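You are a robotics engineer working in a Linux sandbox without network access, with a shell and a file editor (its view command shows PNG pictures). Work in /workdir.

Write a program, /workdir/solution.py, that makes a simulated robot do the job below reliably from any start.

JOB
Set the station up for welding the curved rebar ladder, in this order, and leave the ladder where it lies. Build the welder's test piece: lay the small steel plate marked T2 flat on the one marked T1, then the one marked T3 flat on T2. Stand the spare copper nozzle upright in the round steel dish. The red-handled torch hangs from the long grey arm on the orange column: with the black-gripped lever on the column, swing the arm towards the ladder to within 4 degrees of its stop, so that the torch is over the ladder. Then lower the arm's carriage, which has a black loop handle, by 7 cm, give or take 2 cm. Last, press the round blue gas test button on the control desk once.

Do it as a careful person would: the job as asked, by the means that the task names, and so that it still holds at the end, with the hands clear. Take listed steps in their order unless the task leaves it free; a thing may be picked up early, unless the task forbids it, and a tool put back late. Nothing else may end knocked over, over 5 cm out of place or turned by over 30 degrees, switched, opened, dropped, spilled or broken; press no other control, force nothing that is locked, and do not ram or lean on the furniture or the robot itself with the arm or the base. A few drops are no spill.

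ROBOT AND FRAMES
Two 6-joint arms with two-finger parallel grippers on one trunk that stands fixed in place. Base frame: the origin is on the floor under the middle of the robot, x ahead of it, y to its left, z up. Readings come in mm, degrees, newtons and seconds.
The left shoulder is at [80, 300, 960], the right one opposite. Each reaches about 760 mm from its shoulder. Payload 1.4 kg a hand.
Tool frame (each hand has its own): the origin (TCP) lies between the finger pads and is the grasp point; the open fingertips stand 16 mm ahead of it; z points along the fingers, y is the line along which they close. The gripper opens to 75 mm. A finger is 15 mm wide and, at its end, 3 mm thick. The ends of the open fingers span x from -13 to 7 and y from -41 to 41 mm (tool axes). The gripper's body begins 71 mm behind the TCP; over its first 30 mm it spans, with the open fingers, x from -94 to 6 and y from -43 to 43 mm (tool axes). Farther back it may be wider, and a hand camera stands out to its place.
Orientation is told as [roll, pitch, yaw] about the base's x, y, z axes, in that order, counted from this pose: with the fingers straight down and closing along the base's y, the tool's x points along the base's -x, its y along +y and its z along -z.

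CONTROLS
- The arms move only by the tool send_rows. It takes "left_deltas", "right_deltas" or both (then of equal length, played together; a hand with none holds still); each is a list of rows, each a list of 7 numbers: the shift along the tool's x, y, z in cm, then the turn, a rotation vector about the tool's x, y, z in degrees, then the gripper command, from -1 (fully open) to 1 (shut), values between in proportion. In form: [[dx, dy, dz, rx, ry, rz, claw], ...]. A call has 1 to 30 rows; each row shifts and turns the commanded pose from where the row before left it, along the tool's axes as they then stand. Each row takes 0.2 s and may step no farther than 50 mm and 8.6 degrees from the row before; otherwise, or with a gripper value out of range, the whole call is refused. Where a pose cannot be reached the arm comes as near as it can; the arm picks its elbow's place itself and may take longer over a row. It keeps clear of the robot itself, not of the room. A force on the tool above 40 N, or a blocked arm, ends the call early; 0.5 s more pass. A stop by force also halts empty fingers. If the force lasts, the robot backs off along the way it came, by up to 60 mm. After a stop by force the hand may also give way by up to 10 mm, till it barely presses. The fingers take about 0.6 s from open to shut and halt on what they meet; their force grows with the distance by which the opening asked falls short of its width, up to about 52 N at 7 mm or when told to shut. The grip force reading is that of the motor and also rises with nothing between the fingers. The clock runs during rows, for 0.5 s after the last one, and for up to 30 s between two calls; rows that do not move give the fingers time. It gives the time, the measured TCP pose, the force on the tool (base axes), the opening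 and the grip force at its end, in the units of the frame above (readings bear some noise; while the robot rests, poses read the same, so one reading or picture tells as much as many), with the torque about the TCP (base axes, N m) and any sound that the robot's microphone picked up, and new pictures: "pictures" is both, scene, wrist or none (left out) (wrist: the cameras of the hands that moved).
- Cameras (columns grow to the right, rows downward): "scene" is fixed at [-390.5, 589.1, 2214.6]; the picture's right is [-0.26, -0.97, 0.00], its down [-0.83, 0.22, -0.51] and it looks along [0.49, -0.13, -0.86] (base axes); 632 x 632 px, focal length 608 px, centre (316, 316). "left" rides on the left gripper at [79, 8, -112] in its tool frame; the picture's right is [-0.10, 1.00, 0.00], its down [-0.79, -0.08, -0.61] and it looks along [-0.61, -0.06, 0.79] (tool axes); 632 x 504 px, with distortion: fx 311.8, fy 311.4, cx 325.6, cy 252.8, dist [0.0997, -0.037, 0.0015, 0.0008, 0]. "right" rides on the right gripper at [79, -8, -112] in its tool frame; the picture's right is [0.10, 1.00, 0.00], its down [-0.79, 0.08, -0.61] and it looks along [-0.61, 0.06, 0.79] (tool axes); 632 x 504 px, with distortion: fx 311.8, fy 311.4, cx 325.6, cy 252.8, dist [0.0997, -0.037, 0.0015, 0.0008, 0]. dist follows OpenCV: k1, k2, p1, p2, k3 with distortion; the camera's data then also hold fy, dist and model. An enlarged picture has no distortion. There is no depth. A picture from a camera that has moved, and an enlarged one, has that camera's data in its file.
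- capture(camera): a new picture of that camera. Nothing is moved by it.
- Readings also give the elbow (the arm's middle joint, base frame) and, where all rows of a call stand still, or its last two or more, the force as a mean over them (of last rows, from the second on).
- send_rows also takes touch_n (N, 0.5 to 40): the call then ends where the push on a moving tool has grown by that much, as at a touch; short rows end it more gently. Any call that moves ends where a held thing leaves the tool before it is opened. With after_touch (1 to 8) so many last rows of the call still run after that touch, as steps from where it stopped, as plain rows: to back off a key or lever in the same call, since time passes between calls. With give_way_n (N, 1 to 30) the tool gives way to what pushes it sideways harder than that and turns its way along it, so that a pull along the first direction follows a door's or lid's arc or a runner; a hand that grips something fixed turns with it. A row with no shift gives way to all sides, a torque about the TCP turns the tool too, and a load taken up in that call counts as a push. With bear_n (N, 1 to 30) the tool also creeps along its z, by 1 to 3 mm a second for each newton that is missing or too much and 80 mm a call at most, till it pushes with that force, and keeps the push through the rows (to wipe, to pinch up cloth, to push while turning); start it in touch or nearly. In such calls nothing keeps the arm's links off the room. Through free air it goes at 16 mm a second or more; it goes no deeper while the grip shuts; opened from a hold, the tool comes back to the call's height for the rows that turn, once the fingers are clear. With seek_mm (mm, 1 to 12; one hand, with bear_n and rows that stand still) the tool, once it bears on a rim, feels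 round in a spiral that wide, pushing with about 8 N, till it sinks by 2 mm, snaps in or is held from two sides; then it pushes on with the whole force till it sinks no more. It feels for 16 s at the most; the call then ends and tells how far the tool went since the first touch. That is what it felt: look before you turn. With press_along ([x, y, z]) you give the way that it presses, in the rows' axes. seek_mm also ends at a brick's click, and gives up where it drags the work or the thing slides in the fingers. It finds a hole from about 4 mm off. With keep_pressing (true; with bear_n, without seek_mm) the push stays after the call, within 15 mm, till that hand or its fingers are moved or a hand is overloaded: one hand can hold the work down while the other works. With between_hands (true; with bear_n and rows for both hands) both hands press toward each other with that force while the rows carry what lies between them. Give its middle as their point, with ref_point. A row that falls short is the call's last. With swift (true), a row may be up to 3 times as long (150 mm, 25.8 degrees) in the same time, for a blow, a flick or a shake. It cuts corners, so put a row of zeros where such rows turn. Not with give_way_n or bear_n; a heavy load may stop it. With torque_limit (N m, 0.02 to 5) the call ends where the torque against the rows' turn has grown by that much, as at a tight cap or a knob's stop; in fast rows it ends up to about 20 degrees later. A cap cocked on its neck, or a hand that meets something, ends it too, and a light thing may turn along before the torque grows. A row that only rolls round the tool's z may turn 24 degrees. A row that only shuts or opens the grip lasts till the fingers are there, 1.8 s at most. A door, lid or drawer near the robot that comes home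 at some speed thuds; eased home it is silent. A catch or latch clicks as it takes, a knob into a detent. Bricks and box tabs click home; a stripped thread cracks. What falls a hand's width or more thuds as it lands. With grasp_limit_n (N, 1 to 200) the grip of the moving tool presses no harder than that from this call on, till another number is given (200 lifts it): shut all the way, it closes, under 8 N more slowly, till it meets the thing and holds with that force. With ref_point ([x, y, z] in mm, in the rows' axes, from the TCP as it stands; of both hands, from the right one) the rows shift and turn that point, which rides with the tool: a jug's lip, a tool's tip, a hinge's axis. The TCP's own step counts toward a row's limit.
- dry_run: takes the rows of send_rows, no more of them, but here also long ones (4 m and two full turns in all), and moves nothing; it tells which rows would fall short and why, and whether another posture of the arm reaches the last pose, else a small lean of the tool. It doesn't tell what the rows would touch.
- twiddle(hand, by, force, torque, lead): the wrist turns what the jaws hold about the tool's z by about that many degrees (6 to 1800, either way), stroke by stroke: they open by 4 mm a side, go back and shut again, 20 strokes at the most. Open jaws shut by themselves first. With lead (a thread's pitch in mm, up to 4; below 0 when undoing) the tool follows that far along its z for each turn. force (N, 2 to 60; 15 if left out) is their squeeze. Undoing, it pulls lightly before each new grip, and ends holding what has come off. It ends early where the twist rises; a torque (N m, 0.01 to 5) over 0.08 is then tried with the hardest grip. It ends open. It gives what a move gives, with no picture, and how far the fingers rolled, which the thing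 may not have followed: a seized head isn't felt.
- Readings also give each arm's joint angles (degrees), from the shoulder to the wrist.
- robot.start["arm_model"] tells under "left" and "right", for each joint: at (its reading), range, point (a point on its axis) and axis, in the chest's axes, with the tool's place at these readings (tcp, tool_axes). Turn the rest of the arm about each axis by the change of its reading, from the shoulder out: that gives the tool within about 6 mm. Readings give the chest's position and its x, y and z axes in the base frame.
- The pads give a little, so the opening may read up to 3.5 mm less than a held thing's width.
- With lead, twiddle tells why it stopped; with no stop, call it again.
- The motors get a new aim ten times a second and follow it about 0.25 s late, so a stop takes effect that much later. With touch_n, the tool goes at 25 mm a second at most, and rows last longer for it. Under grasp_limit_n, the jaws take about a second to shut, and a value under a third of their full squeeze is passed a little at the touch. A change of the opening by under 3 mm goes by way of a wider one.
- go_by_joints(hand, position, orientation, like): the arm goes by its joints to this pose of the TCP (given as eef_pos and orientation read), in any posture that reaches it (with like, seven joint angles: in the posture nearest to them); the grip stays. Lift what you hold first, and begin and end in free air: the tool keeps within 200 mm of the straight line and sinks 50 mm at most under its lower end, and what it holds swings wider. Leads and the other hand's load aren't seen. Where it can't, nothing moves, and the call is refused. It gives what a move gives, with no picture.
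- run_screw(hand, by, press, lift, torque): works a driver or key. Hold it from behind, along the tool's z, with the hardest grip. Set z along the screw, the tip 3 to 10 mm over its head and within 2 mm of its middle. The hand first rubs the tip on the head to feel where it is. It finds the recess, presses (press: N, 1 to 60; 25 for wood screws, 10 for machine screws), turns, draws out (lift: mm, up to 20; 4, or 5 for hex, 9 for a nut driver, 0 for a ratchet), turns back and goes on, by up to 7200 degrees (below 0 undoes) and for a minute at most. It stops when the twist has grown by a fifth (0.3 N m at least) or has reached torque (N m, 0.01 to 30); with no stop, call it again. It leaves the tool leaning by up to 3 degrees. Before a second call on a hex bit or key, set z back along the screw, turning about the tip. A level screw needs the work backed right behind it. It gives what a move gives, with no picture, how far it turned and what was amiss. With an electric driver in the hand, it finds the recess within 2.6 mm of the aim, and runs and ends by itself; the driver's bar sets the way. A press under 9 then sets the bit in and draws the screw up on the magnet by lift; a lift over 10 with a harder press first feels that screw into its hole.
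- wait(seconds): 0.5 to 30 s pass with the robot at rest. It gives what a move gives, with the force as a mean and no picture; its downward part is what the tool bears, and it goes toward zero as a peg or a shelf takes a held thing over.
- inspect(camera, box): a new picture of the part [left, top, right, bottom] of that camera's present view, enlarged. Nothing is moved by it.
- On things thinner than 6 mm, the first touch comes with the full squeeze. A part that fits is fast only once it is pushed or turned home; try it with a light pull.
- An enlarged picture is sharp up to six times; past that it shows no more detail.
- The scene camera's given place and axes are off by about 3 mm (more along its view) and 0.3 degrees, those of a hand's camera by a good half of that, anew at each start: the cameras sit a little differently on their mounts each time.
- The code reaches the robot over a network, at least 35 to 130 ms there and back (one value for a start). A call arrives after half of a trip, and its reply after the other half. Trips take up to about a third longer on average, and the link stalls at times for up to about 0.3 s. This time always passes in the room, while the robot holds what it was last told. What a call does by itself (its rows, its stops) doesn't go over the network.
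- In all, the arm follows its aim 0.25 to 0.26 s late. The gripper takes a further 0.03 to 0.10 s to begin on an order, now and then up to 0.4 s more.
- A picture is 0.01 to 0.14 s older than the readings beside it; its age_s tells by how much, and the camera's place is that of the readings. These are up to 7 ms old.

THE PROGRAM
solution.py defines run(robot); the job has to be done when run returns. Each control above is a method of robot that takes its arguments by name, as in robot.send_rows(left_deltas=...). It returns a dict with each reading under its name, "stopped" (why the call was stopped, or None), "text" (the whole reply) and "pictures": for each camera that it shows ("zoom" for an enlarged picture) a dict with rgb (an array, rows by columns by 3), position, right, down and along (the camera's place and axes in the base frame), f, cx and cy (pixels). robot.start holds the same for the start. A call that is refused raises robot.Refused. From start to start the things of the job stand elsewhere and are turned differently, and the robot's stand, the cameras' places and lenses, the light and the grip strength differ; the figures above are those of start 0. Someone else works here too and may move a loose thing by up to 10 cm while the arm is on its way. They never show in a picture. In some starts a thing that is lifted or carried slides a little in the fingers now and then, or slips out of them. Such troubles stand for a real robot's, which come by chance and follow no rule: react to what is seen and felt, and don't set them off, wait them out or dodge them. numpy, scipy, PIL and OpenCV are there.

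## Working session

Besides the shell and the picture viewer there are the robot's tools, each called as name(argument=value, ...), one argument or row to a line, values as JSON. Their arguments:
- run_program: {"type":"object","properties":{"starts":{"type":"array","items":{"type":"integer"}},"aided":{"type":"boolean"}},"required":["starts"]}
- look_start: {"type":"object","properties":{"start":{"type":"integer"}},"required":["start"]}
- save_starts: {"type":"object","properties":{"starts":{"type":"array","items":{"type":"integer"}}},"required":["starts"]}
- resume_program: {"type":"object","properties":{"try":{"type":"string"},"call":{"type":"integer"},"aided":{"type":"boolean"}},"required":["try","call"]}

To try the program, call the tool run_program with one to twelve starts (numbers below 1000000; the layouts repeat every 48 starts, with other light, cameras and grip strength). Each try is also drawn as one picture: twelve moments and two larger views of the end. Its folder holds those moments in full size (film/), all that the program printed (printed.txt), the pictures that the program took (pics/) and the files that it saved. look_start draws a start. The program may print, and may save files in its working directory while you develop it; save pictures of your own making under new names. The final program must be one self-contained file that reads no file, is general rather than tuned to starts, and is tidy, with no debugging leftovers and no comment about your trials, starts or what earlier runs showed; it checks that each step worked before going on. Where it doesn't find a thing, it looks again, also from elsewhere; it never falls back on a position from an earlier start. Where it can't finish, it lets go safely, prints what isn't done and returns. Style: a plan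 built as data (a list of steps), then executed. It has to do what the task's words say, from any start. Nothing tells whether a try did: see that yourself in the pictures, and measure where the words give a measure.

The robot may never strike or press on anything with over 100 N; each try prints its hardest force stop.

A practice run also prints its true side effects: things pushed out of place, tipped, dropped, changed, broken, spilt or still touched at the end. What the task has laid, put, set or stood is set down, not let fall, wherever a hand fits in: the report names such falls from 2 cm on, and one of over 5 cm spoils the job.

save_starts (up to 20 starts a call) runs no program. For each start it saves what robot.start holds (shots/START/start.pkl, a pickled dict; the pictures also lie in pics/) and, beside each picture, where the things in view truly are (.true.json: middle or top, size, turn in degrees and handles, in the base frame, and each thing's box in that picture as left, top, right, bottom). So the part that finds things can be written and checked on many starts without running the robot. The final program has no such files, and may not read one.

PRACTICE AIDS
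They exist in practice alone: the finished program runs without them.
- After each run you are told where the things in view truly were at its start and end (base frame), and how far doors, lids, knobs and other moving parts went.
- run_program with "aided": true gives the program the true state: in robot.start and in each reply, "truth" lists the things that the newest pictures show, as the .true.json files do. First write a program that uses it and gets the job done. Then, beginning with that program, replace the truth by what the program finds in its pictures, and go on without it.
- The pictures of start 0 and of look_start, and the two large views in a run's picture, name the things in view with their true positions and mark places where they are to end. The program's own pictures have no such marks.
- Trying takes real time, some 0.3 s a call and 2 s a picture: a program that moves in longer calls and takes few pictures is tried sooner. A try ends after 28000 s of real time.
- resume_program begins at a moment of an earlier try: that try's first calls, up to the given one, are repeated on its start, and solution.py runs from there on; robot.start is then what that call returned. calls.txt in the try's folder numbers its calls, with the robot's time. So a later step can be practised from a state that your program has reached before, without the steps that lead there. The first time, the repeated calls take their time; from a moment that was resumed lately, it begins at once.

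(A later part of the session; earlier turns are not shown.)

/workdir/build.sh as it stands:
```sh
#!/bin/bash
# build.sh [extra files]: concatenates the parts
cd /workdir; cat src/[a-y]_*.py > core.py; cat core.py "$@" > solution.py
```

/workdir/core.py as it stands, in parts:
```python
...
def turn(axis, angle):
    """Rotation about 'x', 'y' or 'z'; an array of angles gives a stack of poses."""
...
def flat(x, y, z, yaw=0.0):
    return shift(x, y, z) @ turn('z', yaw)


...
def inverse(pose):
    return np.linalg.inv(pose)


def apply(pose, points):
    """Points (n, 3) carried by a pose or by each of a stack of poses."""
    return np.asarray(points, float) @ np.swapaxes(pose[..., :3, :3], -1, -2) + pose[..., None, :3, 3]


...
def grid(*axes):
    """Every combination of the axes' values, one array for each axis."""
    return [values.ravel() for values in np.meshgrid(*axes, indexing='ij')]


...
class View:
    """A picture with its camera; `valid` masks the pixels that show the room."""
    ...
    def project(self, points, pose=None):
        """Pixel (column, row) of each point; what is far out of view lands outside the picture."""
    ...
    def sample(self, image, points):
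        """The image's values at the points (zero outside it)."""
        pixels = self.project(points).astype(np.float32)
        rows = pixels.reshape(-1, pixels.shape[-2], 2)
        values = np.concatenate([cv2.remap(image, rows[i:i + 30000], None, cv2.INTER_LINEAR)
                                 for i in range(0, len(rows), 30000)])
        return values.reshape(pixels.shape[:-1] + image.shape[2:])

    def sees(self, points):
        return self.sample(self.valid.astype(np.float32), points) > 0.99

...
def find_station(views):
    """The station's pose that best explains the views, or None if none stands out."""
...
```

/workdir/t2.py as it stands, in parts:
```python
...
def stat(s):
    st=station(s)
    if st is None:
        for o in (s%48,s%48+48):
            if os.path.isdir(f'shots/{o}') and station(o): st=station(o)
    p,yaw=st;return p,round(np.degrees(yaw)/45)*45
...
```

View /workdir/start0/pics/000_scene.png

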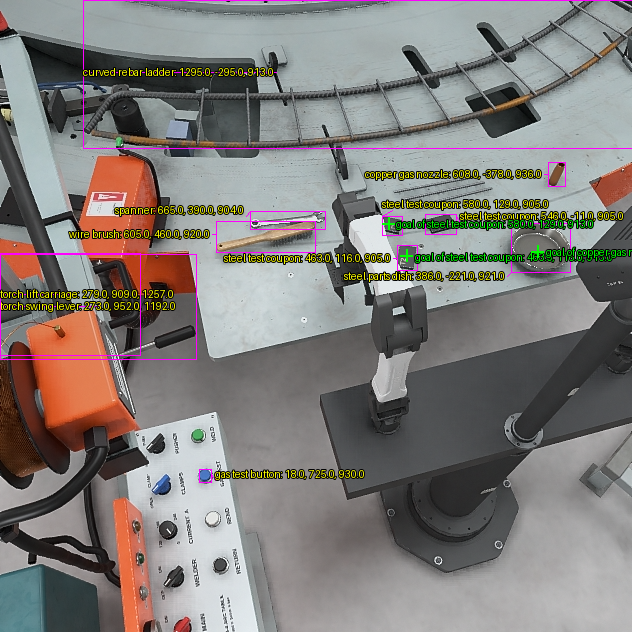

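```bash
cd /workdir && python3 tab.py | cut -c1-220 | head -40; cat t2.py | head -30; cat reach.py | head -60
```

```text
0 [272. 959.] 0 25.0 90.0 C [[191, -843], [308, -830], [274, -970]] N [[336, -1337, 0]] D [[114, -1180]] B [[333, -499]] [ 306  302 1034] [ 238 -464 1035]
1 [472. 859.] 0 25.0 90.0 C [[201, -787], [118, -929], [90, -1068]] N [[164, -1314, 0]] D [[91, -1203]] B [[333, -499]] [398 303 886] [ 307 -299  884]
2 [272. 959.] 0 25.0 90.0 C [[266, -746], [277, -865], [164, -979]] N [[253, -1383, 0]] D [[229, -1149]] B [[333, -499]] [ 304  300 1033] [ 244 -469 1034]
3 [272. 959.] 0 25.0 90.0 C [[223, -655], [117, -875], [214, -1018]] N [[315, -1343, 0]] D [[339, -1177]] B [[333, -499]] [ 307  300 1033] [ 237 -463 1035]
4 [422. 909.] 0 25.0 90.0 C [[181, -918], [211, -1093], [125, -1072]] N [[289, -1363, 0]] D [[157, -1274]] B [[333, -499]] [398 303 886] [ 397 -298  885]
5 [871. 203.] 315 25.0 90.0 C [[205, -559], [105, -749], [136, -958]] N [[106, -1298, 0]] D [[323, -1194]] B [] [302 246 886] [ 308 -299  884]
6 [272. 959.] 0 25.0 90.0 C [[393, -844], [230, -1003], [327, -967]] N [[444, -1378, 0]] D [[314, -1180]] B [[333, -499]] [ 303  300 1032] [ 237 -462 1034]
7 [422. 909.] 0 25.0 90.0 C [[141, -772], [70, -980], [85, -1101]] N [[181, -1381, 0]] D [[324, -1362]] B [[333, -499]] [394 303 886] [ 396 -298  884]
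8 [472. 859.] 0 25.0 90.0 C [[87, -740], [150, -970], [162, -1049]] N [[49, -1341, 0]] D [[126, -1194]] B [[333, -499]] [398 302 886] [ 398 -300  884]
9 [835. 238.] 315 25.0 90.0 C [[113, -563], [182, -723], [213, -921]] N [[360, -1161, 0]] D [[125, -1047]] B [] [299 245 890] [ 299 -244  884]
10 [472. 859.] 0 25.0 90.0 C [[88, -755], [84, -906], [68, -1031]] N [[247, -1323, 0]] D [[94, -1306]] B [[333, -499]] [400 304 886] [ 399 -300  884]
11 [871. 203.] 315 25.0 90.0 C [[138, -636], [244, -816], [137, -919]] N [[318, -1177, 0]] D [[175, -1191]] B [] [299 244 885] [ 194 -523  980]
12 [272. 959.] 0 25.0 90.0 C [[270, -836], [365, -924], [198, -1026]] N [[403, -1440, 0]] D [[396, -1303]] B [[333, -499]] [ 306  302 1033] [ 237 -462 1034]
13 [871. 203.] 315 25.0 90.0 C [[183, -727], [256, -820], [224, -953]] N [[155, -1320, 0]] D [[130, -1117]] B [] [300 245 886] [ 190 -524  980]
14 [472. 859.] 0 25.0 90.0 C [[158, -684], [61, -974], [96, -1062]] N [[163, -1329, 0]] D [[88, -1209]] B [[333, -499]] [399 303 886] [ 308 -299  885]
15 [871. 203.] 315 25.0 90.0 C [[201, -753], [106, -764], [161, -916]] N [[131, -1294, 0]] D [[177, -1101]] B [] [299 246 885] [ 196 -521  984]
16 [871. 274.] 315 25.0 90.0 C [[142, -656], [269, -865], [265, -989]] N [[80, -1225, 0]] D [[127, -1061]] B [] [307 302 886] [ 222 -501  982]
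17 none
18 [472. 859.] 0 25.0 90.0 C [[228, -754], [121, -904], [182, -1149]] N [[177, -1383, 0]] D [[218, -1275]] B [[333, -499]] [397 303 885] [ 397 -300  884]
19 none
20 [422. 909.] 0 25.0 90.0 C [[118, -928], [211, -842], [166, -1067]] N [[220, -1359, 0]] D [[131, -1236]] B [[333, -499]] [397 303 885] [ 306 -299  884]
21 [272. 959.] 0 25.0 90.0 C [[353, -823], [342, -913], [179, -1033]] N [[232, -1400, 0]] D [[250, -1221]] B [[333, -499]] [ 306  301 1033] [ 237 -463 1035]
22 [422. 909.] 0 25.0 90.0 C [[154, -819], [145, -926], [223, -1068]] N [[146, -1395, 0]] D [[292, -1361]] B [[333, -499]] [397 303 885] [ 396 -300  884]
23 [622. 809.] 0 25.0 90.0 C [[68, -681], [83, -905], [93, -1006]] N [[90, -1365, 0]] D [[99, -1189]] B [] [393 297 892] [ 397 -297  884]
24 [422. 909.] 0 25.0 90.0 C [[252, -786], [69, -912], [123, -1009]] N [[197, -1362, 0]] D [[110, -1249]] B [[333, -499]] [397 303 885] [ 306 -301  884]
25 [871. 274.] 315 25.0 90.0 C [[215, -612], [179, -745], [161, -846]] N [[130, -1292, 0]] D [[144, -1052]] B [] [305 302 886] [ 299 -244  884]
26 [272. 959.] 0 25.0 90.0 C [[203, -798], [341, -945], [215, -992]] N [[236, -1333, 0]] D [[354, -1286]] B [[333, -499]] [ 310  302 1033] [ 236 -463 1035]
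27 [472. 859.] 0 25.0 90.0 C [[258, -626], [202, -783], [259, -896]] N [[170, -1333, 0]] D [[153, -1093]] B [[333, -499]] [397 303 885] [ 399 -300  884]
28 [272. 859.] 0 25.0 90.0 C [[252, -907], [401, -960], [374, -1056]] N [[430, -1386, 0]] D [[220, -1187]] B [[333, -499]] [ 305  302 1034] [ 240 -465 1035]
29 [272. 959.] 0 25.0 90.0 C [[111, -790], [228, -858], [107, -1042]] N [[232, -1376, 0]] D [[301, -1243]] B [[333, -499]] [ 305  301 1033] [ 236 -462 1034]
30 [272. 959.] 0 25.0 90.0 C [[285, -762], [367, -907], [245, -991]] N [[246, -1329, 0]] D [[341, -1197]] B [[333, -499]] [ 311  300 1033] [ 237 -462 1034]
31 [871. 203.] 315 25.0 90.0 C [[254, -761], [145, -846], [248, -851]] N [[104, -1178, 0]] D [[142, -1007]] B [] [300 246 885] [ 199 -520  980]
32 [472. 859.] 0 25.0 90.0 C [[207, -836], [81, -945], [115, -1103]] N [[224, -1370, 0]] D [[128, -1250]] B [[333, -499]] [399 303 886] [ 397 -298  884]
33 [472. 859.] 0 25.0 90.0 C [[197, -812], [205, -1052], [64, -1083]] N [[102, -1419, 0]] D [[166, -1233]] B [[333, -499]] [398 303 886] [ 397 -300  884]
34 [472. 859.] 0 25.0 90.0 C [[149, -827], [56, -904], [79, -988]] N [[100, -1401, 0]] D [[88, -1189]] B [[333, -499]] [399 303 885] [ 304 -299  884]
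35 [472. 859.] 0 25.0 90.0 C [[89, -814], [67, -921], [192, -1082]] N [[93, -1324, 0]] D [[227, -1305]] B [[333, -499]] [397 302 885] [ 398 -299  884]
48 none
49 [472. 859.] 0 25.0 90.0 C [[201, -787], [118, -929], [90, -1068]] N [[164, -1314, 0]] D [[91, -1203]] B [[333, -499]] [398 303 886] [ 307 -299  884]
50 [272. 959.] 0 25.0 90.0 C [[266, -746], [277, -865], [164, -979]] N [[253, -1383, 0]] D [[229, -1149]] B [[333, -499]] [ 304  300 1032] [ 244 -469 1034]
51 [272. 959.] 0 25.0 90.0 C [[223, -655], [117, -875], [214, -1018]] N [[315, -1343, 0]] D [[339, -1177]] B [[333, -499]] [ 307  300 1033] [ 237 -463 1035]
from dev import *
from tab import station,things
def stat(s):
    st=station(s)
    if st is None:
        for o in (s%48,s%48+48):
            if os.path.isdir(f'shots/{o}') and station(o): st=station(o)
    p,yaw=st;return p,round(np.degrees(yaw)/45)*45
S=sorted(map(int,os.listdir('shots')))
def sweep(x0,x1,y0,y1,z,res):
    X,Y=np.meshgrid(np.arange(x1,x0,-res),np.arange(y1,y0,-res),indexing='ij');out=[]
    for s in S:
        pic=pickle.load(open(f'shots/{s}/start.pkl','rb'))['pictures']['scene'];p,yaw=stat(s)
        P=np.c_[X.ravel(),Y.ravel(),np.full(X.size,z)]@rz(yaw).T+[*p,0]
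        uv=project(pic,P).reshape(*X.shape,2).astype(np.float32)-.5
        o=cv2.remap(pic['rgb'],uv[...,0],uv[...,1],cv2.INTER_LINEAR,borderValue=(255*(s%2),)*3);out.append(o)
    out=np.array(out);out.sort(0);im=out[len(out)//2][...,::-1].copy()
    g=100 if res>1 else 50
    for x in range(-1000,2000,g):
        i=int((x1-x)/res);cv2.line(im,(0,i),(8,i),(0,0,255));cv2.putText(im,str(x),(10,i+4),0,.4,(0,0,255))
        for y in range(-2000,1000,g): cv2.circle(im,(int((y1-y)/res),i),1,(255,0,255),-1)
    for y in range(-2000,1000,g):
        j=int((y1-y)/res);cv2.line(im,(j,0),(j,8),(0,0,255));cv2.putText(im,str(y),(j-15,20),0,.4,(0,0,255))
    return im
if __name__=='__main__':
    a=sweep(-100,700,-1600,-100,900,1.25)
    b=np.hstack([sweep(-700,-60,-340,20,z,.75) for z in(920,)]+[sweep(-320,320,-340,20,1035,.75)])
    cv2.imwrite('v/tab.png',a);cv2.imwrite('v/desk.png',b)
from kin import *
from tab import *
def grip_R(yaw,lean,side=0):
    return rz(yaw)@ry(-lean)@rx(side)@DOWN
def ok(h,p,R,m=3,dmax=508):
    q,d=ik(h,np.array(p,float),R)
    return q is not None and d<dmax and (q>LO+m).all() and (q<HI-m).all()
def minlean(h,p,yaws,leans=sorted(range(-50,55,5),key=abs)):
    for l in leans:
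        for y in yaws:
            if ok(h,p,grip_R(y,l)): return l
    return None
if __name__=='__main__':
  for s in list(range(36))+[65,67]:
    if s in (17,19): continue
    th=things(s)
    t=json.load(open(f'shots/{s}/pics/000_scene.true.json'))['things']
    cs=[x for x in th if 'coupon' in x['name']]
    out=[]
    for n,c in zip(['T2','T1','T3'],cs):
        p=c['centre'][:2]+[917]
        out.append(f"{n} "+'/'.join(str(minlean(h,p,[c['yaw'],c['yaw']+180]))+'('+str(minlean(h,p,range(-180,180,15)))+')' for h in ['left','right']).replace('None','-'))
    for x in th:
        if 'nozzle' in x['name'] or 'dish' in x['name']:
            out.append(x['name'][-6:]+' '+str(minlean('right',x['centre'][:2]+[955],range(-180,180,15))))
    print(s,' | '.join(out))
```

```bash
cd /workdir && cat > t6.py <<'E'
from core import *
import pickle
from t2 import stat,S
for s in S:
    st=pickle.load(open(f'shots/{s}/start.pkl','rb'));v=View(st['pictures']['scene']);p,yaw=stat(s)
    T=flat(*p,0,yaw);e=apply(inverse(T),[v.eye])[0]
    pts=apply(T,[(0,0,1035),(0,0,1400),(0,-250,1035),(0,-190,1256),(400,-150,1030),(-400,-80,1030),(0,0,700)])
    print(s,e.round(),v.sees(pts).astype(int),end=' | ' if s%2==0 else '\n')
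E
python3 t6.py
```

```text
0 [-662. -370. 2215.] [1 0 1 1 1 1 1] | 1 [-431. -444. 2335.] [1 1 1 1 1 1 1]
2 [  653. -1314.  2040.] [1 1 1 1 1 1 1] | 3 [1193.  -90. 2014.] [1 0 1 1 1 1 1]
4 [ 784. -102. 1891.] [1 0 1 1 1 1 1] | 5 [-138. -876. 2342.] [1 1 1 1 1 1 1]
6 [ 683. -128. 2133.] [1 0 1 1 1 1 1] | 7 [1033. -904. 1863.] [1 0 1 1 1 1 1]
8 [  136. -1067.  2285.] [1 1 1 1 1 1 1] | 9 [ -180. -1571.  1866.] [1 1 1 1 1 1 1]
10 [ 727.  -37. 1768.] [1 0 1 1 0 1 1] | 11 [  54. -381. 2314.] [1 1 1 1 1 1 1]
12 [ 892. -777. 2175.] [1 1 1 1 1 1 1] | 13 [  399. -1573.  1798.] [1 1 1 1 1 1 1]
14 [  275. -1408.  2074.] [1 1 1 1 1 1 1] | 15 [  642. -1621.  2115.] [1 1 1 1 1 1 1]
16 [ 129. -826. 2288.] [1 1 1 1 1 1 1] | 17 [  841. -1404.  1900.] [1 1 1 1 1 1 1]
18 [  466. -1189.  2173.] [1 1 1 1 1 1 1] | 19 [  -25. -1678.  1935.] [1 1 1 1 1 1 1]
20 [  618. -1638.  2246.] [1 1 1 1 1 1 1] | 21 [   36. -1213.  2341.] [1 1 1 1 1 1 1]
22 [ -328. -1873.  2287.] [1 1 1 1 1 1 1] | 23 [-961. -224. 1957.] [1 0 1 1 1 1 1]
24 [  -97. -1466.  2147.] [1 1 1 1 1 1 1] | 25 [-107. -388. 2344.] [1 0 1 1 1 1 1]
26 [ 930. -405. 1921.] [1 0 1 1 1 1 1] | 27 [-256. -278. 2320.] [1 1 1 1 1 0 1]
28 [1351. -618. 2140.] [1 0 1 1 1 1 1] | 29 [ -324. -1089.  2328.] [1 1 1 1 1 1 1]
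30 [  114. -1077.  2324.] [1 1 1 1 1 1 1] | 31 [ -57. -915. 2266.] [1 1 1 1 1 1 1]
32 [  403. -1256.  2181.] [1 1 1 1 1 1 1] | 33 [ 490. -223. 2139.] [1 0 1 1 1 1 1]
34 [ 675. -156. 1924.] [1 0 1 1 0 1 1] | 35 [   -0. -1163.  2323.] [1 1 1 1 1 1 1]
48 [  272. -1418.  2169.] [1 1 1 1 1 1 1] | 49 [   33. -1054.  2324.] [1 1 1 1 1 1 1]
50 [ 826. -133. 1879.] [1 0 1 1 1 1 1] | 51 [-273. -319. 2319.] [1 1 1 1 1 0 1]
52 [ -340. -1428.  2187.] [1 1 1 1 1 1 1] | 53 [  48. -880. 2341.] [1 1 1 1 1 1 1]
54 [1085. -375. 1825.] [1 0 1 1 1 1 1] | 55 [  253. -1498.  2160.] [1 1 1 1 1 1 1]
56 [-384. -795. 2346.] [1 1 1 1 1 1 1] | 57 [ -84. -198. 2320.] [0 0 1 1 1 1 0]
58 [-496. -819. 2336.] [1 1 1 1 1 1 1] | 59 [ -94. -502. 2341.] [1 1 1 1 1 1 1]
60 [1173.  -46. 2175.] [1 0 1 1 1 1 1] | 61 [   32. -1079.  2309.] [1 1 1 1 1 1 1]
62 [ 1064. -1260.  2008.] [1 0 1 1 0 1 1] | 63 [-127. -910. 2345.] [1 1 1 1 1 1 1]
64 [-266. -646. 2313.] [1 1 1 1 1 1 1] | 65 [-1276.  -655.  2237.] [1 0 1 1 1 1 1]
66 [-430. -390. 2334.] [1 0 1 1 1 1 1] | 67 [ -170. -1188.  2320.] [1 1 1 1 1 1 1]
```

```bash
cd /workdir && cat > e1.py <<'E'

def run(robot):
    import pickle
    scene = View(robot.start['pictures']['scene'])
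    S = find_station([scene])
    out = []
    for box in ([(-250,-330,950),(300,100,1500)], [(150,-330,900),(700,100,1400)], [(-700,-300,900),(-100,0,1150)]):
        pts = apply(S, np.column_stack(grid(*zip(*box))))
        uv = scene.project(pts)
        lo, hi = np.clip(uv.min(0), 0, 600), np.clip(uv.max(0), 30, 631)
        r = robot.inspect(camera='scene', box=[int(lo[0]), int(lo[1]), int(hi[0]), int(hi[1])])
        out.append(r['pictures']['zoom'])
    pickle.dump((S, out, robot.start), open('z.pkl', 'wb'))
E
./build.sh e1.py
```

```text
(no output)
```

run_program(
  starts=[9,13,7,65],
)

```text
start 9: the program ran to its end; ended at 2 s after 3 calls; force stops 0; side effects: none; picture: runs/008_start9/film.png
truly, at the start (base frame, mm): steel test coupon middle [517.0, -240.0, 905.0], turned 127.0 degrees; steel test coupon middle [453.0, -402.0, 905.0], turned -102.0 degrees; steel test coupon middle [335.0, -564.0, 905.0], turned -39.0 degrees; copper gas nozzle middle [269.0, -838.0, 936.0], turned -168.0 degrees; steel parts dish middle [184.0, -591.0, 921.0], turned 141.0 degrees; torch swing lever middle [831.0, 233.0, 1192.0], turned to 25.0 degrees (shut 0.0, open 32.0); torch lift carriage middle [805.0, 198.0, 1257.0], slid to 90.0 (shut -8.0, open 100.0); gas test button middle [490.0, 252.0, 930.0], slid to -0.0 (shut 0.0, open 5.0); curved rebar ladder middle [672.0, -1372.0, 913.0], turned 135.0 degrees; return button middle [360.0, 383.0, 930.0], slid to -0.0 (shut 0.0, open 5.0); current dial middle [489.0, 381.0, 941.0], turned to 0.0 degrees (shut 0.0, open 240.0); welder switch middle [424.0, 446.0, 938.0], turned to 0.0 degrees (shut 0.0, open 76.0); weld button middle [555.0, 187.0, 930.0], slid to -0.0 (shut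 0.0, open 5.0); clamp valve knob middle [554.0, 316.0, 938.0], turned to 0.0 degrees (shut 0.0, open 76.0); main switch middle [359.0, 511.0, 938.0], turned to 0.0 degrees (shut 0.0, open 76.0); pusher valve knob middle [619.0, 251.0, 938.0], turned to 0.0 degrees (shut 0.0, open 76.0)
truly, at the end (base frame, mm): steel test coupon middle [517.0, -240.0, 905.0], turned 127.0 degrees; steel test coupon middle [453.0, -402.0, 905.0], turned -102.0 degrees; steel test coupon middle [335.0, -564.0, 905.0], turned -39.0 degrees; copper gas nozzle middle [269.0, -838.0, 936.0], turned -168.0 degrees; steel parts dish middle [184.0, -591.0, 921.0], turned 141.0 degrees; torch swing lever middle [831.0, 233.0, 1192.0], turned to 25.0 degrees (shut 0.0, open 32.0); torch lift carriage middle [805.0, 198.0, 1257.0], slid to 90.0 (shut -8.0, open 100.0); gas test button middle [490.0, 252.0, 930.0], slid to -0.0 (shut 0.0, open 5.0); curved rebar ladder middle [672.0, -1372.0, 913.0], turned 135.0 degrees; return button middle [360.0, 383.0, 930.0], slid to -0.0 (shut 0.0, open 5.0); current dial middle [489.0, 381.0, 941.0], turned to 0.0 degrees (shut 0.0, open 240.0); welder switch middle [424.0, 446.0, 938.0], turned to 0.0 degrees (shut 0.0, open 76.0); weld button middle [555.0, 187.0, 930.0], slid to -0.0 (shut 0.0, open 5.0); clamp valve knob middle [554.0, 316.0, 938.0], turned to 0.0 degrees (shut 0.0, open 76.0); main switch middle [359.0, 511.0, 938.0], turned to 0.0 degrees (shut 0.0, open 76.0); pusher valve knob middle [619.0, 251.0, 938.0], turned to 0.0 degrees (shut 0.0, open 76.0)
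truly, parts that move: torch swing lever turns from 0 (shut) to 32 (open) degrees: 25 at the start, 25 to 25 on the way, 25 at the end; torch lift carriage slides from -8 (shut) to 100 (open) mm: 90 at the start, 90 to 90 on the way, 90 at the end; gas test button slides from 0 (shut) to 5 (open) mm: -0 at the start, -0 to -0 on the way, -0 at the end; return button slides from 0 (shut) to 5 (open) mm: -0 at the start, -0 to -0 on the way, -0 at the end; current dial turns from 0 (shut) to 240 (open) degrees: 0 at the start, 0 to 0 on the way, 0 at the end; welder switch turns from 0 (shut) to 76 (open) degrees: 0 at the start, 0 to 0 on the way, 0 at the end; weld button slides from 0 (shut) to 5 (open) mm: -0 at the start, -0 to -0 on the way, -0 at the end; clamp valve knob turns from 0 (shut) to 76 (open) degrees: 0 at the start, 0 to 0 on the way, 0 at the end

start 13: the program ran to its end; ended at 2 s after 3 calls; force stops 0; side effects: none; picture: runs/008_start13/film.png
truly, at the start (base frame, mm): steel test coupon middle [487.0, -441.0, 905.0], turned 11.0 degrees; steel test coupon middle [472.0, -558.0, 905.0], turned -11.0 degrees; steel test coupon middle [356.0, -629.0, 905.0], turned -82.0 degrees; copper gas nozzle middle [48.0, -840.0, 936.0], turned 112.0 degrees; steel parts dish middle [174.0, -679.0, 921.0], turned -17.0 degrees; torch swing lever middle [867.0, 197.0, 1192.0], turned to 25.0 degrees (shut 0.0, open 32.0); torch lift carriage middle [840.0, 162.0, 1257.0], slid to 90.0 (shut -8.0, open 100.0); gas test button middle [525.0, 217.0, 930.0], slid to -0.0 (shut 0.0, open 5.0); curved rebar ladder middle [707.0, -1407.0, 913.0], turned 135.0 degrees; return button middle [395.0, 347.0, 930.0], slid to -0.0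 (shut 0.0, open 5.0); welder switch middle [459.0, 411.0, 938.0], turned to 0.0 degrees (shut 0.0, open 76.0); emergency stop button middle [269.0, 481.0, 960.0], slid to 0.0 (shut 0.0, open 7.0); current dial middle [524.0, 346.0, 941.0], turned to 0.0 degrees (shut 0.0, open 240.0); clamp valve knob middle [589.0, 281.0, 938.0], turned to 0.0 degrees (shut 0.0, open 76.0); ribbed cross bar middle [420.0, -704.0, 904.0], turned -133.0 degrees; ribbed cross bar middle [450.0, -717.0, 904.0], turned -134.0 degrees
truly, at the end (base frame, mm): steel test coupon middle [487.0, -441.0, 905.0], turned 11.0 degrees; steel test coupon middle [472.0, -558.0, 905.0], turned -11.0 degrees; steel test coupon middle [356.0, -629.0, 905.0], turned -82.0 degrees; copper gas nozzle middle [48.0, -840.0, 936.0], turned 112.0 degrees; steel parts dish middle [174.0, -679.0, 921.0], turned -17.0 degrees; torch swing lever middle [867.0, 197.0, 1192.0], turned to 25.0 degrees (shut 0.0, open 32.0); torch lift carriage middle [840.0, 162.0, 1257.0], slid to 90.0 (shut -8.0, open 100.0); gas test button middle [525.0, 217.0, 930.0], slid to -0.0 (shut 0.0, open 5.0); curved rebar ladder middle [707.0, -1407.0, 913.0], turned 135.0 degrees; return button middle [395.0, 347.0, 930.0], slid to -0.0 (shut 0.0, open 5.0); bend button middle [460.0, 282.0, 930.0], slid to -0.0 (shut 0.0, open 5.0); welder switch middle [459.0, 411.0, 938.0], turned to 0.0 degrees (shut 0.0, open 76.0); emergency stop button middle [269.0, 481.0, 960.0], slid to 0.0 (shut 0.0, open 7.0); current dial middle [524.0, 346.0, 941.0], turned to 0.0 degrees (shut 0.0, open 240.0); clamp valve knob middle [589.0, 281.0, 938.0], turned to 0.0 degrees (shut 0.0, open 76.0); ribbed cross bar middle [420.0, -704.0, 904.0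], turned -133.0 degrees
truly, parts that move: torch swing lever turns from 0 (shut) to 32 (open) degrees: 25 at the start, 25 to 25 on the way, 25 at the end; torch lift carriage slides from -8 (shut) to 100 (open) mm: 90 at the start, 90 to 90 on the way, 90 at the end; gas test button slides from 0 (shut) to 5 (open) mm: -0 at the start, -0 to -0 on the way, -0 at the end; return button slides from 0 (shut) to 5 (open) mm: -0 at the start, -0 to -0 on the way, -0 at the end; welder switch turns from 0 (shut) to 76 (open) degrees: 0 at the start, 0 to 0 on the way, 0 at the end; emergency stop button slides from 0 (shut) to 7 (open) mm: 0 at the start, 0 to 0 on the way, 0 at the end; current dial turns from 0 (shut) to 240 (open) degrees: 0 at the start, 0 to 0 on the way, 0 at the end; clamp valve knob turns from 0 (shut) to 76 (open) degrees: 0 at the start, 0 to 0 on the way, 0 at the end

start 7: the program ran to its end; ended at 2 s after 3 calls; force stops 0; side effects: none; picture: runs/008_start7/film.png
truly, at the start (base frame, mm): steel test coupon middle [563.0, 137.0, 905.0], turned -162.0 degrees; steel test coupon middle [492.0, -71.0, 905.0], turned -40.0 degrees; steel test coupon middle [507.0, -192.0, 905.0], turned -166.0 degrees; copper gas nozzle middle [603.0, -472.0, 936.0], turned 61.0 degrees; steel parts dish middle [746.0, -453.0, 921.0], turned 140.0 degrees; torch swing lever middle [423.0, 902.0, 1192.0], turned to 25.0 degrees (shut 0.0, open 32.0); torch lift carriage middle [429.0, 859.0, 1257.0], slid to 90.0 (shut -8.0, open 100.0); gas test button middle [168.0, 675.0, 930.0], slid to -0.0 (shut 0.0, open 5.0); curved rebar ladder middle [1445.0, -345.0, 913.0], turned 180.0 degrees; ribbed cross bar middle [745.0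, -187.0, 904.0], turned -88.0 degrees; wire brush middle [755.0, 410.0, 920.0], turned -87.0 degrees; weld button middle [260.0, 675.0, 930.0], slid to -0.0 (shut 0.0, open 5.0); ribbed cross bar middle [775.0, -175.0, 904.0], turned -89.0 degrees; spanner middle [815.0, 340.0, 904.0], turned -96.0 degrees; ribbed cross bar middle [805.0, -163.0, 904.0], turned -91.0 degrees
truly, at the end (base frame, mm): steel test coupon middle [563.0, 137.0, 905.0], turned -162.0 degrees; steel test coupon middle [492.0, -71.0, 905.0], turned -40.0 degrees; steel test coupon middle [507.0, -192.0, 905.0], turned -166.0 degrees; copper gas nozzle middle [603.0, -472.0, 936.0], turned 61.0 degrees; steel parts dish middle [746.0, -453.0, 921.0], turned 140.0 degrees; torch swing lever middle [423.0, 902.0, 1192.0], turned to 25.0 degrees (shut 0.0, open 32.0); torch lift carriage middle [429.0, 859.0, 1257.0], slid to 90.0 (shut -8.0, open 100.0); gas test button middle [168.0, 675.0, 930.0], slid to -0.0 (shut 0.0, open 5.0); curved rebar ladder middle [1445.0, -345.0, 913.0], turned 180.0 degrees; ribbed cross bar middle [745.0, -187.0, 904.0], turned -88.0 degrees; wire brush middle [755.0, 410.0, 920.0], turned -87.0 degrees; weld button middle [260.0, 675.0, 930.0], slid to -0.0 (shut 0.0, open 5.0); ribbed cross bar middle [775.0, -175.0, 904.0], turned -89.0 degrees; spanner middle [815.0, 340.0, 904.0], turned -96.0 degrees; ribbed cross bar middle [805.0, -163.0, 904.0], turned -91.0 degrees
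truly, parts that move: torch swing lever turns from 0 (shut) to 32 (open) degrees: 25 at the start, 25 to 25 on the way, 25 at the end; torch lift carriage slides from -8 (shut) to 100 (open) mm: 90 at the start, 90 to 90 on the way, 90 at the end; gas test button slides from 0 (shut) to 5 (open) mm: -0 at the start, -0 to -0 on the way, -0 at the end; weld button slides from 0 (shut) to 5 (open) mm: -0 at the start, -0 to -0 on the way, -0 at the end

start 65: the program ran to its end; ended at 2 s after 3 calls; force stops 0; side effects: none; picture: runs/008_start65/film.png
truly, at the start (base frame, mm): steel test coupon middle [531.0, 99.0, 905.0], turned 116.0 degrees; steel test coupon middle [508.0, -1.0, 905.0], turned -7.0 degrees; steel test coupon middle [518.0, -93.0, 905.0], turned 52.0 degrees; copper gas nozzle middle [694.0, -426.0, 936.0], turned 149.0 degrees; steel parts dish middle [580.0, -310.0, 921.0], turned 8.0 degrees; torch swing lever middle [273.0, 952.0, 1192.0], turned to 25.0 degrees (shut 0.0, open 32.0); torch lift carriage middle [279.0, 909.0, 1257.0], slid to 90.0 (shut -8.0, open 100.0); gas test button middle [18.0, 725.0, 930.0], slid to -0.0 (shut 0.0, open 5.0); curved rebar ladder middle [1295.0, -295.0, 913.0], turned 180.0 degrees; wire brush middle [605.0, 460.0, 920.0], turned -87.0 degrees; spanner middle [665.0, 390.0, 904.0], turned -96.0 degrees
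truly, at the end (base frame, mm): steel test coupon middle [531.0, 99.0, 905.0], turned 116.0 degrees; steel test coupon middle [508.0, -1.0, 905.0], turned -7.0 degrees; steel test coupon middle [518.0, -93.0, 905.0], turned 52.0 degrees; copper gas nozzle middle [694.0, -426.0, 936.0], turned 149.0 degrees; steel parts dish middle [580.0, -310.0, 921.0], turned 8.0 degrees; torch swing lever middle [273.0, 952.0, 1192.0], turned to 25.0 degrees (shut 0.0, open 32.0); torch lift carriage middle [279.0, 909.0, 1257.0], slid to 90.0 (shut -8.0, open 100.0); gas test button middle [18.0, 725.0, 930.0], slid to -0.0 (shut 0.0, open 5.0); curved rebar ladder middle [1295.0, -295.0, 913.0], turned 180.0 degrees; wire brush middle [605.0, 460.0, 920.0], turned -87.0 degrees; spanner middle [665.0, 390.0, 904.0], turned -96.0 degrees
truly, parts that move: torch swing lever turns from 0 (shut) to 32 (open) degrees: 25 at the start, 25 to 25 on the way, 25 at the end; torch lift carriage slides from -8 (shut) to 100 (open) mm: 90 at the start, 90 to 90 on the way, 90 at the end; gas test button slides from 0 (shut) to 5 (open) mm: -0 at the start, -0 to -0 on the way, -0 at the end
```

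```bash
cd /workdir && cat > t7.py <<'E'
from core import *
import pickle
ims=[]
for s in (9,13,7,65):
    S,zs,st=pickle.load(open(f'runs/008_start{s}/z.pkl','rb'))
    print(s,[z['rgb'].shape for z in zs])
    im=np.zeros((632,632,3),np.uint8);z=zs[0]['rgb'];im[:z.shape[0],:z.shape[1]]=z;ims.append(im)
cv2.imwrite('v/col.png',np.vstack([np.hstack(ims[:2]),np.hstack(ims[2:])])[...,::-1])
E
python3 t7.py
```

```text
9 [(632, 632, 3), (632, 632, 3), (632, 632, 3)]
13 [(632, 632, 3), (632, 632, 3), (632, 632, 3)]
7 [(632, 632, 3), (632, 632, 3), (632, 632, 3)]
65 [(632, 632, 3), (632, 632, 3), (632, 632, 3)]
```

View /workdir/v/col.png

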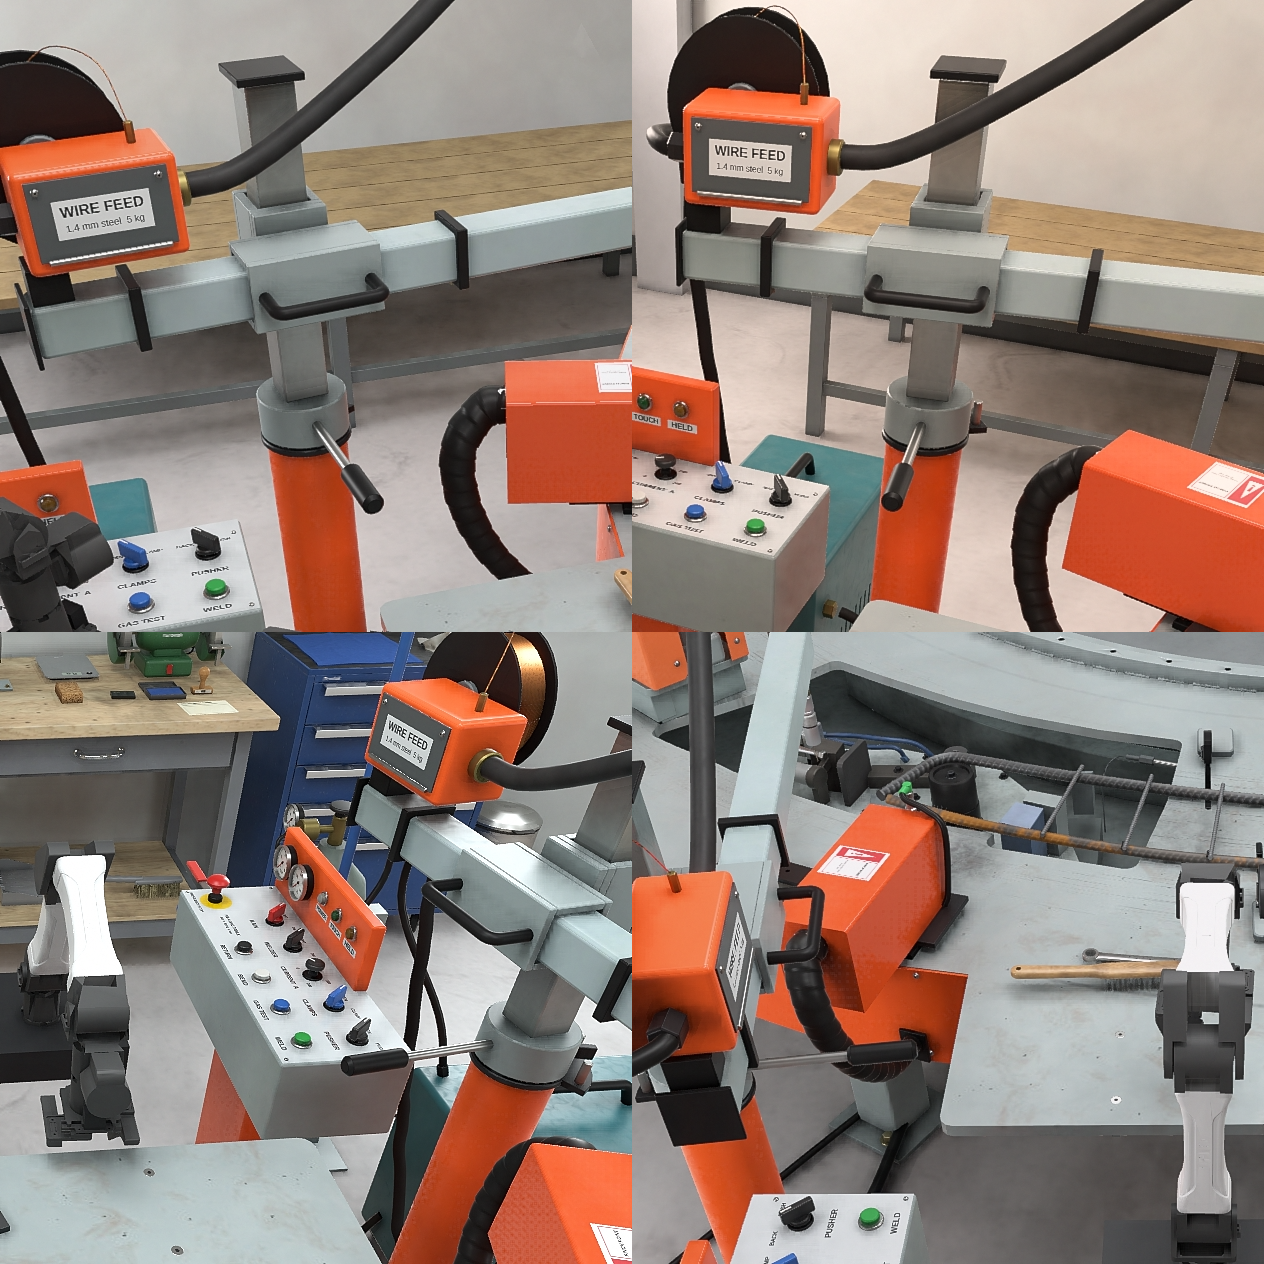

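```bash
cd /workdir && cat > t8.py <<'E'
from core import *
import pickle
V={}
off={9:(0,0),13:(632,0),7:(0,632),65:(632,632)}
for s in off:
    S,zs,st=pickle.load(open(f'runs/008_start{s}/z.pkl','rb'));v=View(zs[0]);v.pose=inverse(S)@v.pose;V[s]=v
def tri(name,boom=False,**o):
    o={int(k[1:]):np.array(p)-off[int(k[1:])] for k,p in o.items()}
    r=least_squares(lambda p:np.concatenate([V[s].project([p])[0]-u for s,u in o.items()]),[0,-100,1100.])
    p=apply(turn('z',-8),[r.x])[0] if boom else r.x
    print(name,p.round(),abs(r.fun).max().round(1))
tri('sleeve TL',1,s9=(246,262),s13=(865,249))
tri('sleeve TR',1,s9=(380,241),s13=(1003,266),s7=(553,915))
tri('sleeve BL',1,s9=(256,332),s13=(864,310))
tri('sleeve BR',1,s9=(383,305),s13=(993,327),s7=(528,980))
tri('bar L',1,s9=(277,314),s13=(869,297),s7=(430,890),s65=(813,953))
tri('bar R',1,s9=(383,294),s13=(982,307),s7=(492,938),s65=(818,893))
tri('root L',1,s9=(266,299),s13=(877,281),s7=(460,884),s65=(771,958))
tri('tip',1,s9=(373,505),s13=(894,502),s7=(346,1066),s65=(914,1049))
tri('grip',1,s9=(351,470),s13=(905,468),s7=(404,1056),s65=(850,1053))
tri('feeder BR',1,s9=(187,250),s13=(823,213),s7=(437,806))
tri('feeder BL',1,s9=(30,275),s13=(683,205),s7=(366,763))
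tri('feeder TR',1,s9=(175,152),s13=(828,110),s7=(455,715))
tri('boom end',1,s9=(42,368),s13=(679,283))
tri('strap B',1,s9=(464,289),s13=(1084,333))
tri('strap T',1,s9=(461,228),s13=(1094,272))
tri('hose root',1,s9=(188,188),s13=(838,157),s7=(484,768))
tri('box1',s9=(505,362),s13=(1129,431),s65=(786,901))
tri('box2',s9=(507,401),s13=(1093,462),s65=(843,938))
tri('box3',s9=(509,503),s13=(1063,568),s65=(864,1010))
tri('box4',s65=(918,836),s13=(1264,520))
tri('hose',s9=(452,460),s13=(1027,530))
tri('panel',s9=(82,463),s13=(719,383),s7=(385,925))
tri('hub top',s9=(302,392),s13=(929,397),s7=(535,1022))
tri('desk corner',s9=(262,618),s13=(790,556),s7=(290,1072))
E
python3 t8.py
```

```text
sleeve TL [ -81. -136. 1297.] 4.6
sleeve TR [  82. -139. 1295.] 5.0
sleeve BL [ -79. -130. 1215.] 0.2
sleeve BR [  82. -135. 1213.] 4.9
bar L [ -63. -191. 1258.] 3.9
bar R [  64. -191. 1258.] 5.2
root L [ -64. -145. 1258.] 2.0
tip [   0. -279. 1037.] 2.3
grip [ 1.000e+00 -1.950e+02  1.041e+03] 0.8
feeder BR [-141. -143. 1330.] 5.6
feeder BL [-311. -139. 1326.] 3.7
feeder TR [-139. -161. 1445.] 7.3
boom end [-322. -131. 1222.] 1.0
strap B [ 190. -127. 1216.] 0.4
strap T [ 188. -128. 1292.] 2.7
hose root [-126. -110. 1385.] 0.6
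box1 [ 277.  -65. 1093.] 7.6
box2 [ 249. -142. 1072.] 5.8
box3 [ 246. -153.  926.] 1.0
box4 [ 461. -226. 1091.] 2.3
hose [183. -94. 952.] 12.5
panel [-291.  -75. 1046.] 2.9
hub top [-0.000e+00 -1.000e+00  1.058e+03] 4.1
desk corner [-108. -265.  904.] 7.9
```

```bash
cd /workdir && cat > t9.py <<'E'
from core import *
import pickle
from t2 import S
def sweep(z,res=2):
    X,Y=np.meshgrid(np.arange(300,-400,-res),np.arange(550,-550,-res),indexing='ij');out=[]
    for s in S:
        v=View(pickle.load(open(f'shots/{s}/start.pkl','rb'))['pictures']['scene'])
        P=np.dstack([X,Y,np.full(X.shape,z)])
        o=v.sample(v.rgb,P);o[~v.sees(P)]=255*(s%2);out.append(o)
    out=np.array(out);out.sort(0);im=out[len(out)//2][...,::-1].copy()
    for x in range(-400,300,100):
        for y in range(-500,600,100): cv2.circle(im,(int((550-y)/res),int((300-x)/res)),1,(255,0,255),-1)
    cv2.putText(im,str(z),(5,15),0,.5,(0,0,255))
    return im
cv2.imwrite('v/body.png',np.vstack([np.hstack([sweep(z) for z in zz]) for zz in((860,895),(930,1300))]))
E
python3 t9.py; python3 -c "
import pickle,glob
for s in (0,5,13,23,9): print(pickle.load(open(f'/workdir/shots/{s}/start.pkl','rb'))['chest position'])"
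```

```text
[0.1, 0.1, 960.0]
[-0.2, 0.2, 959.9]
[0.1, -0.1, 960.0]
[0.0, -0.1, 960.1]
[-0.0, 0.0, 960.0]
```

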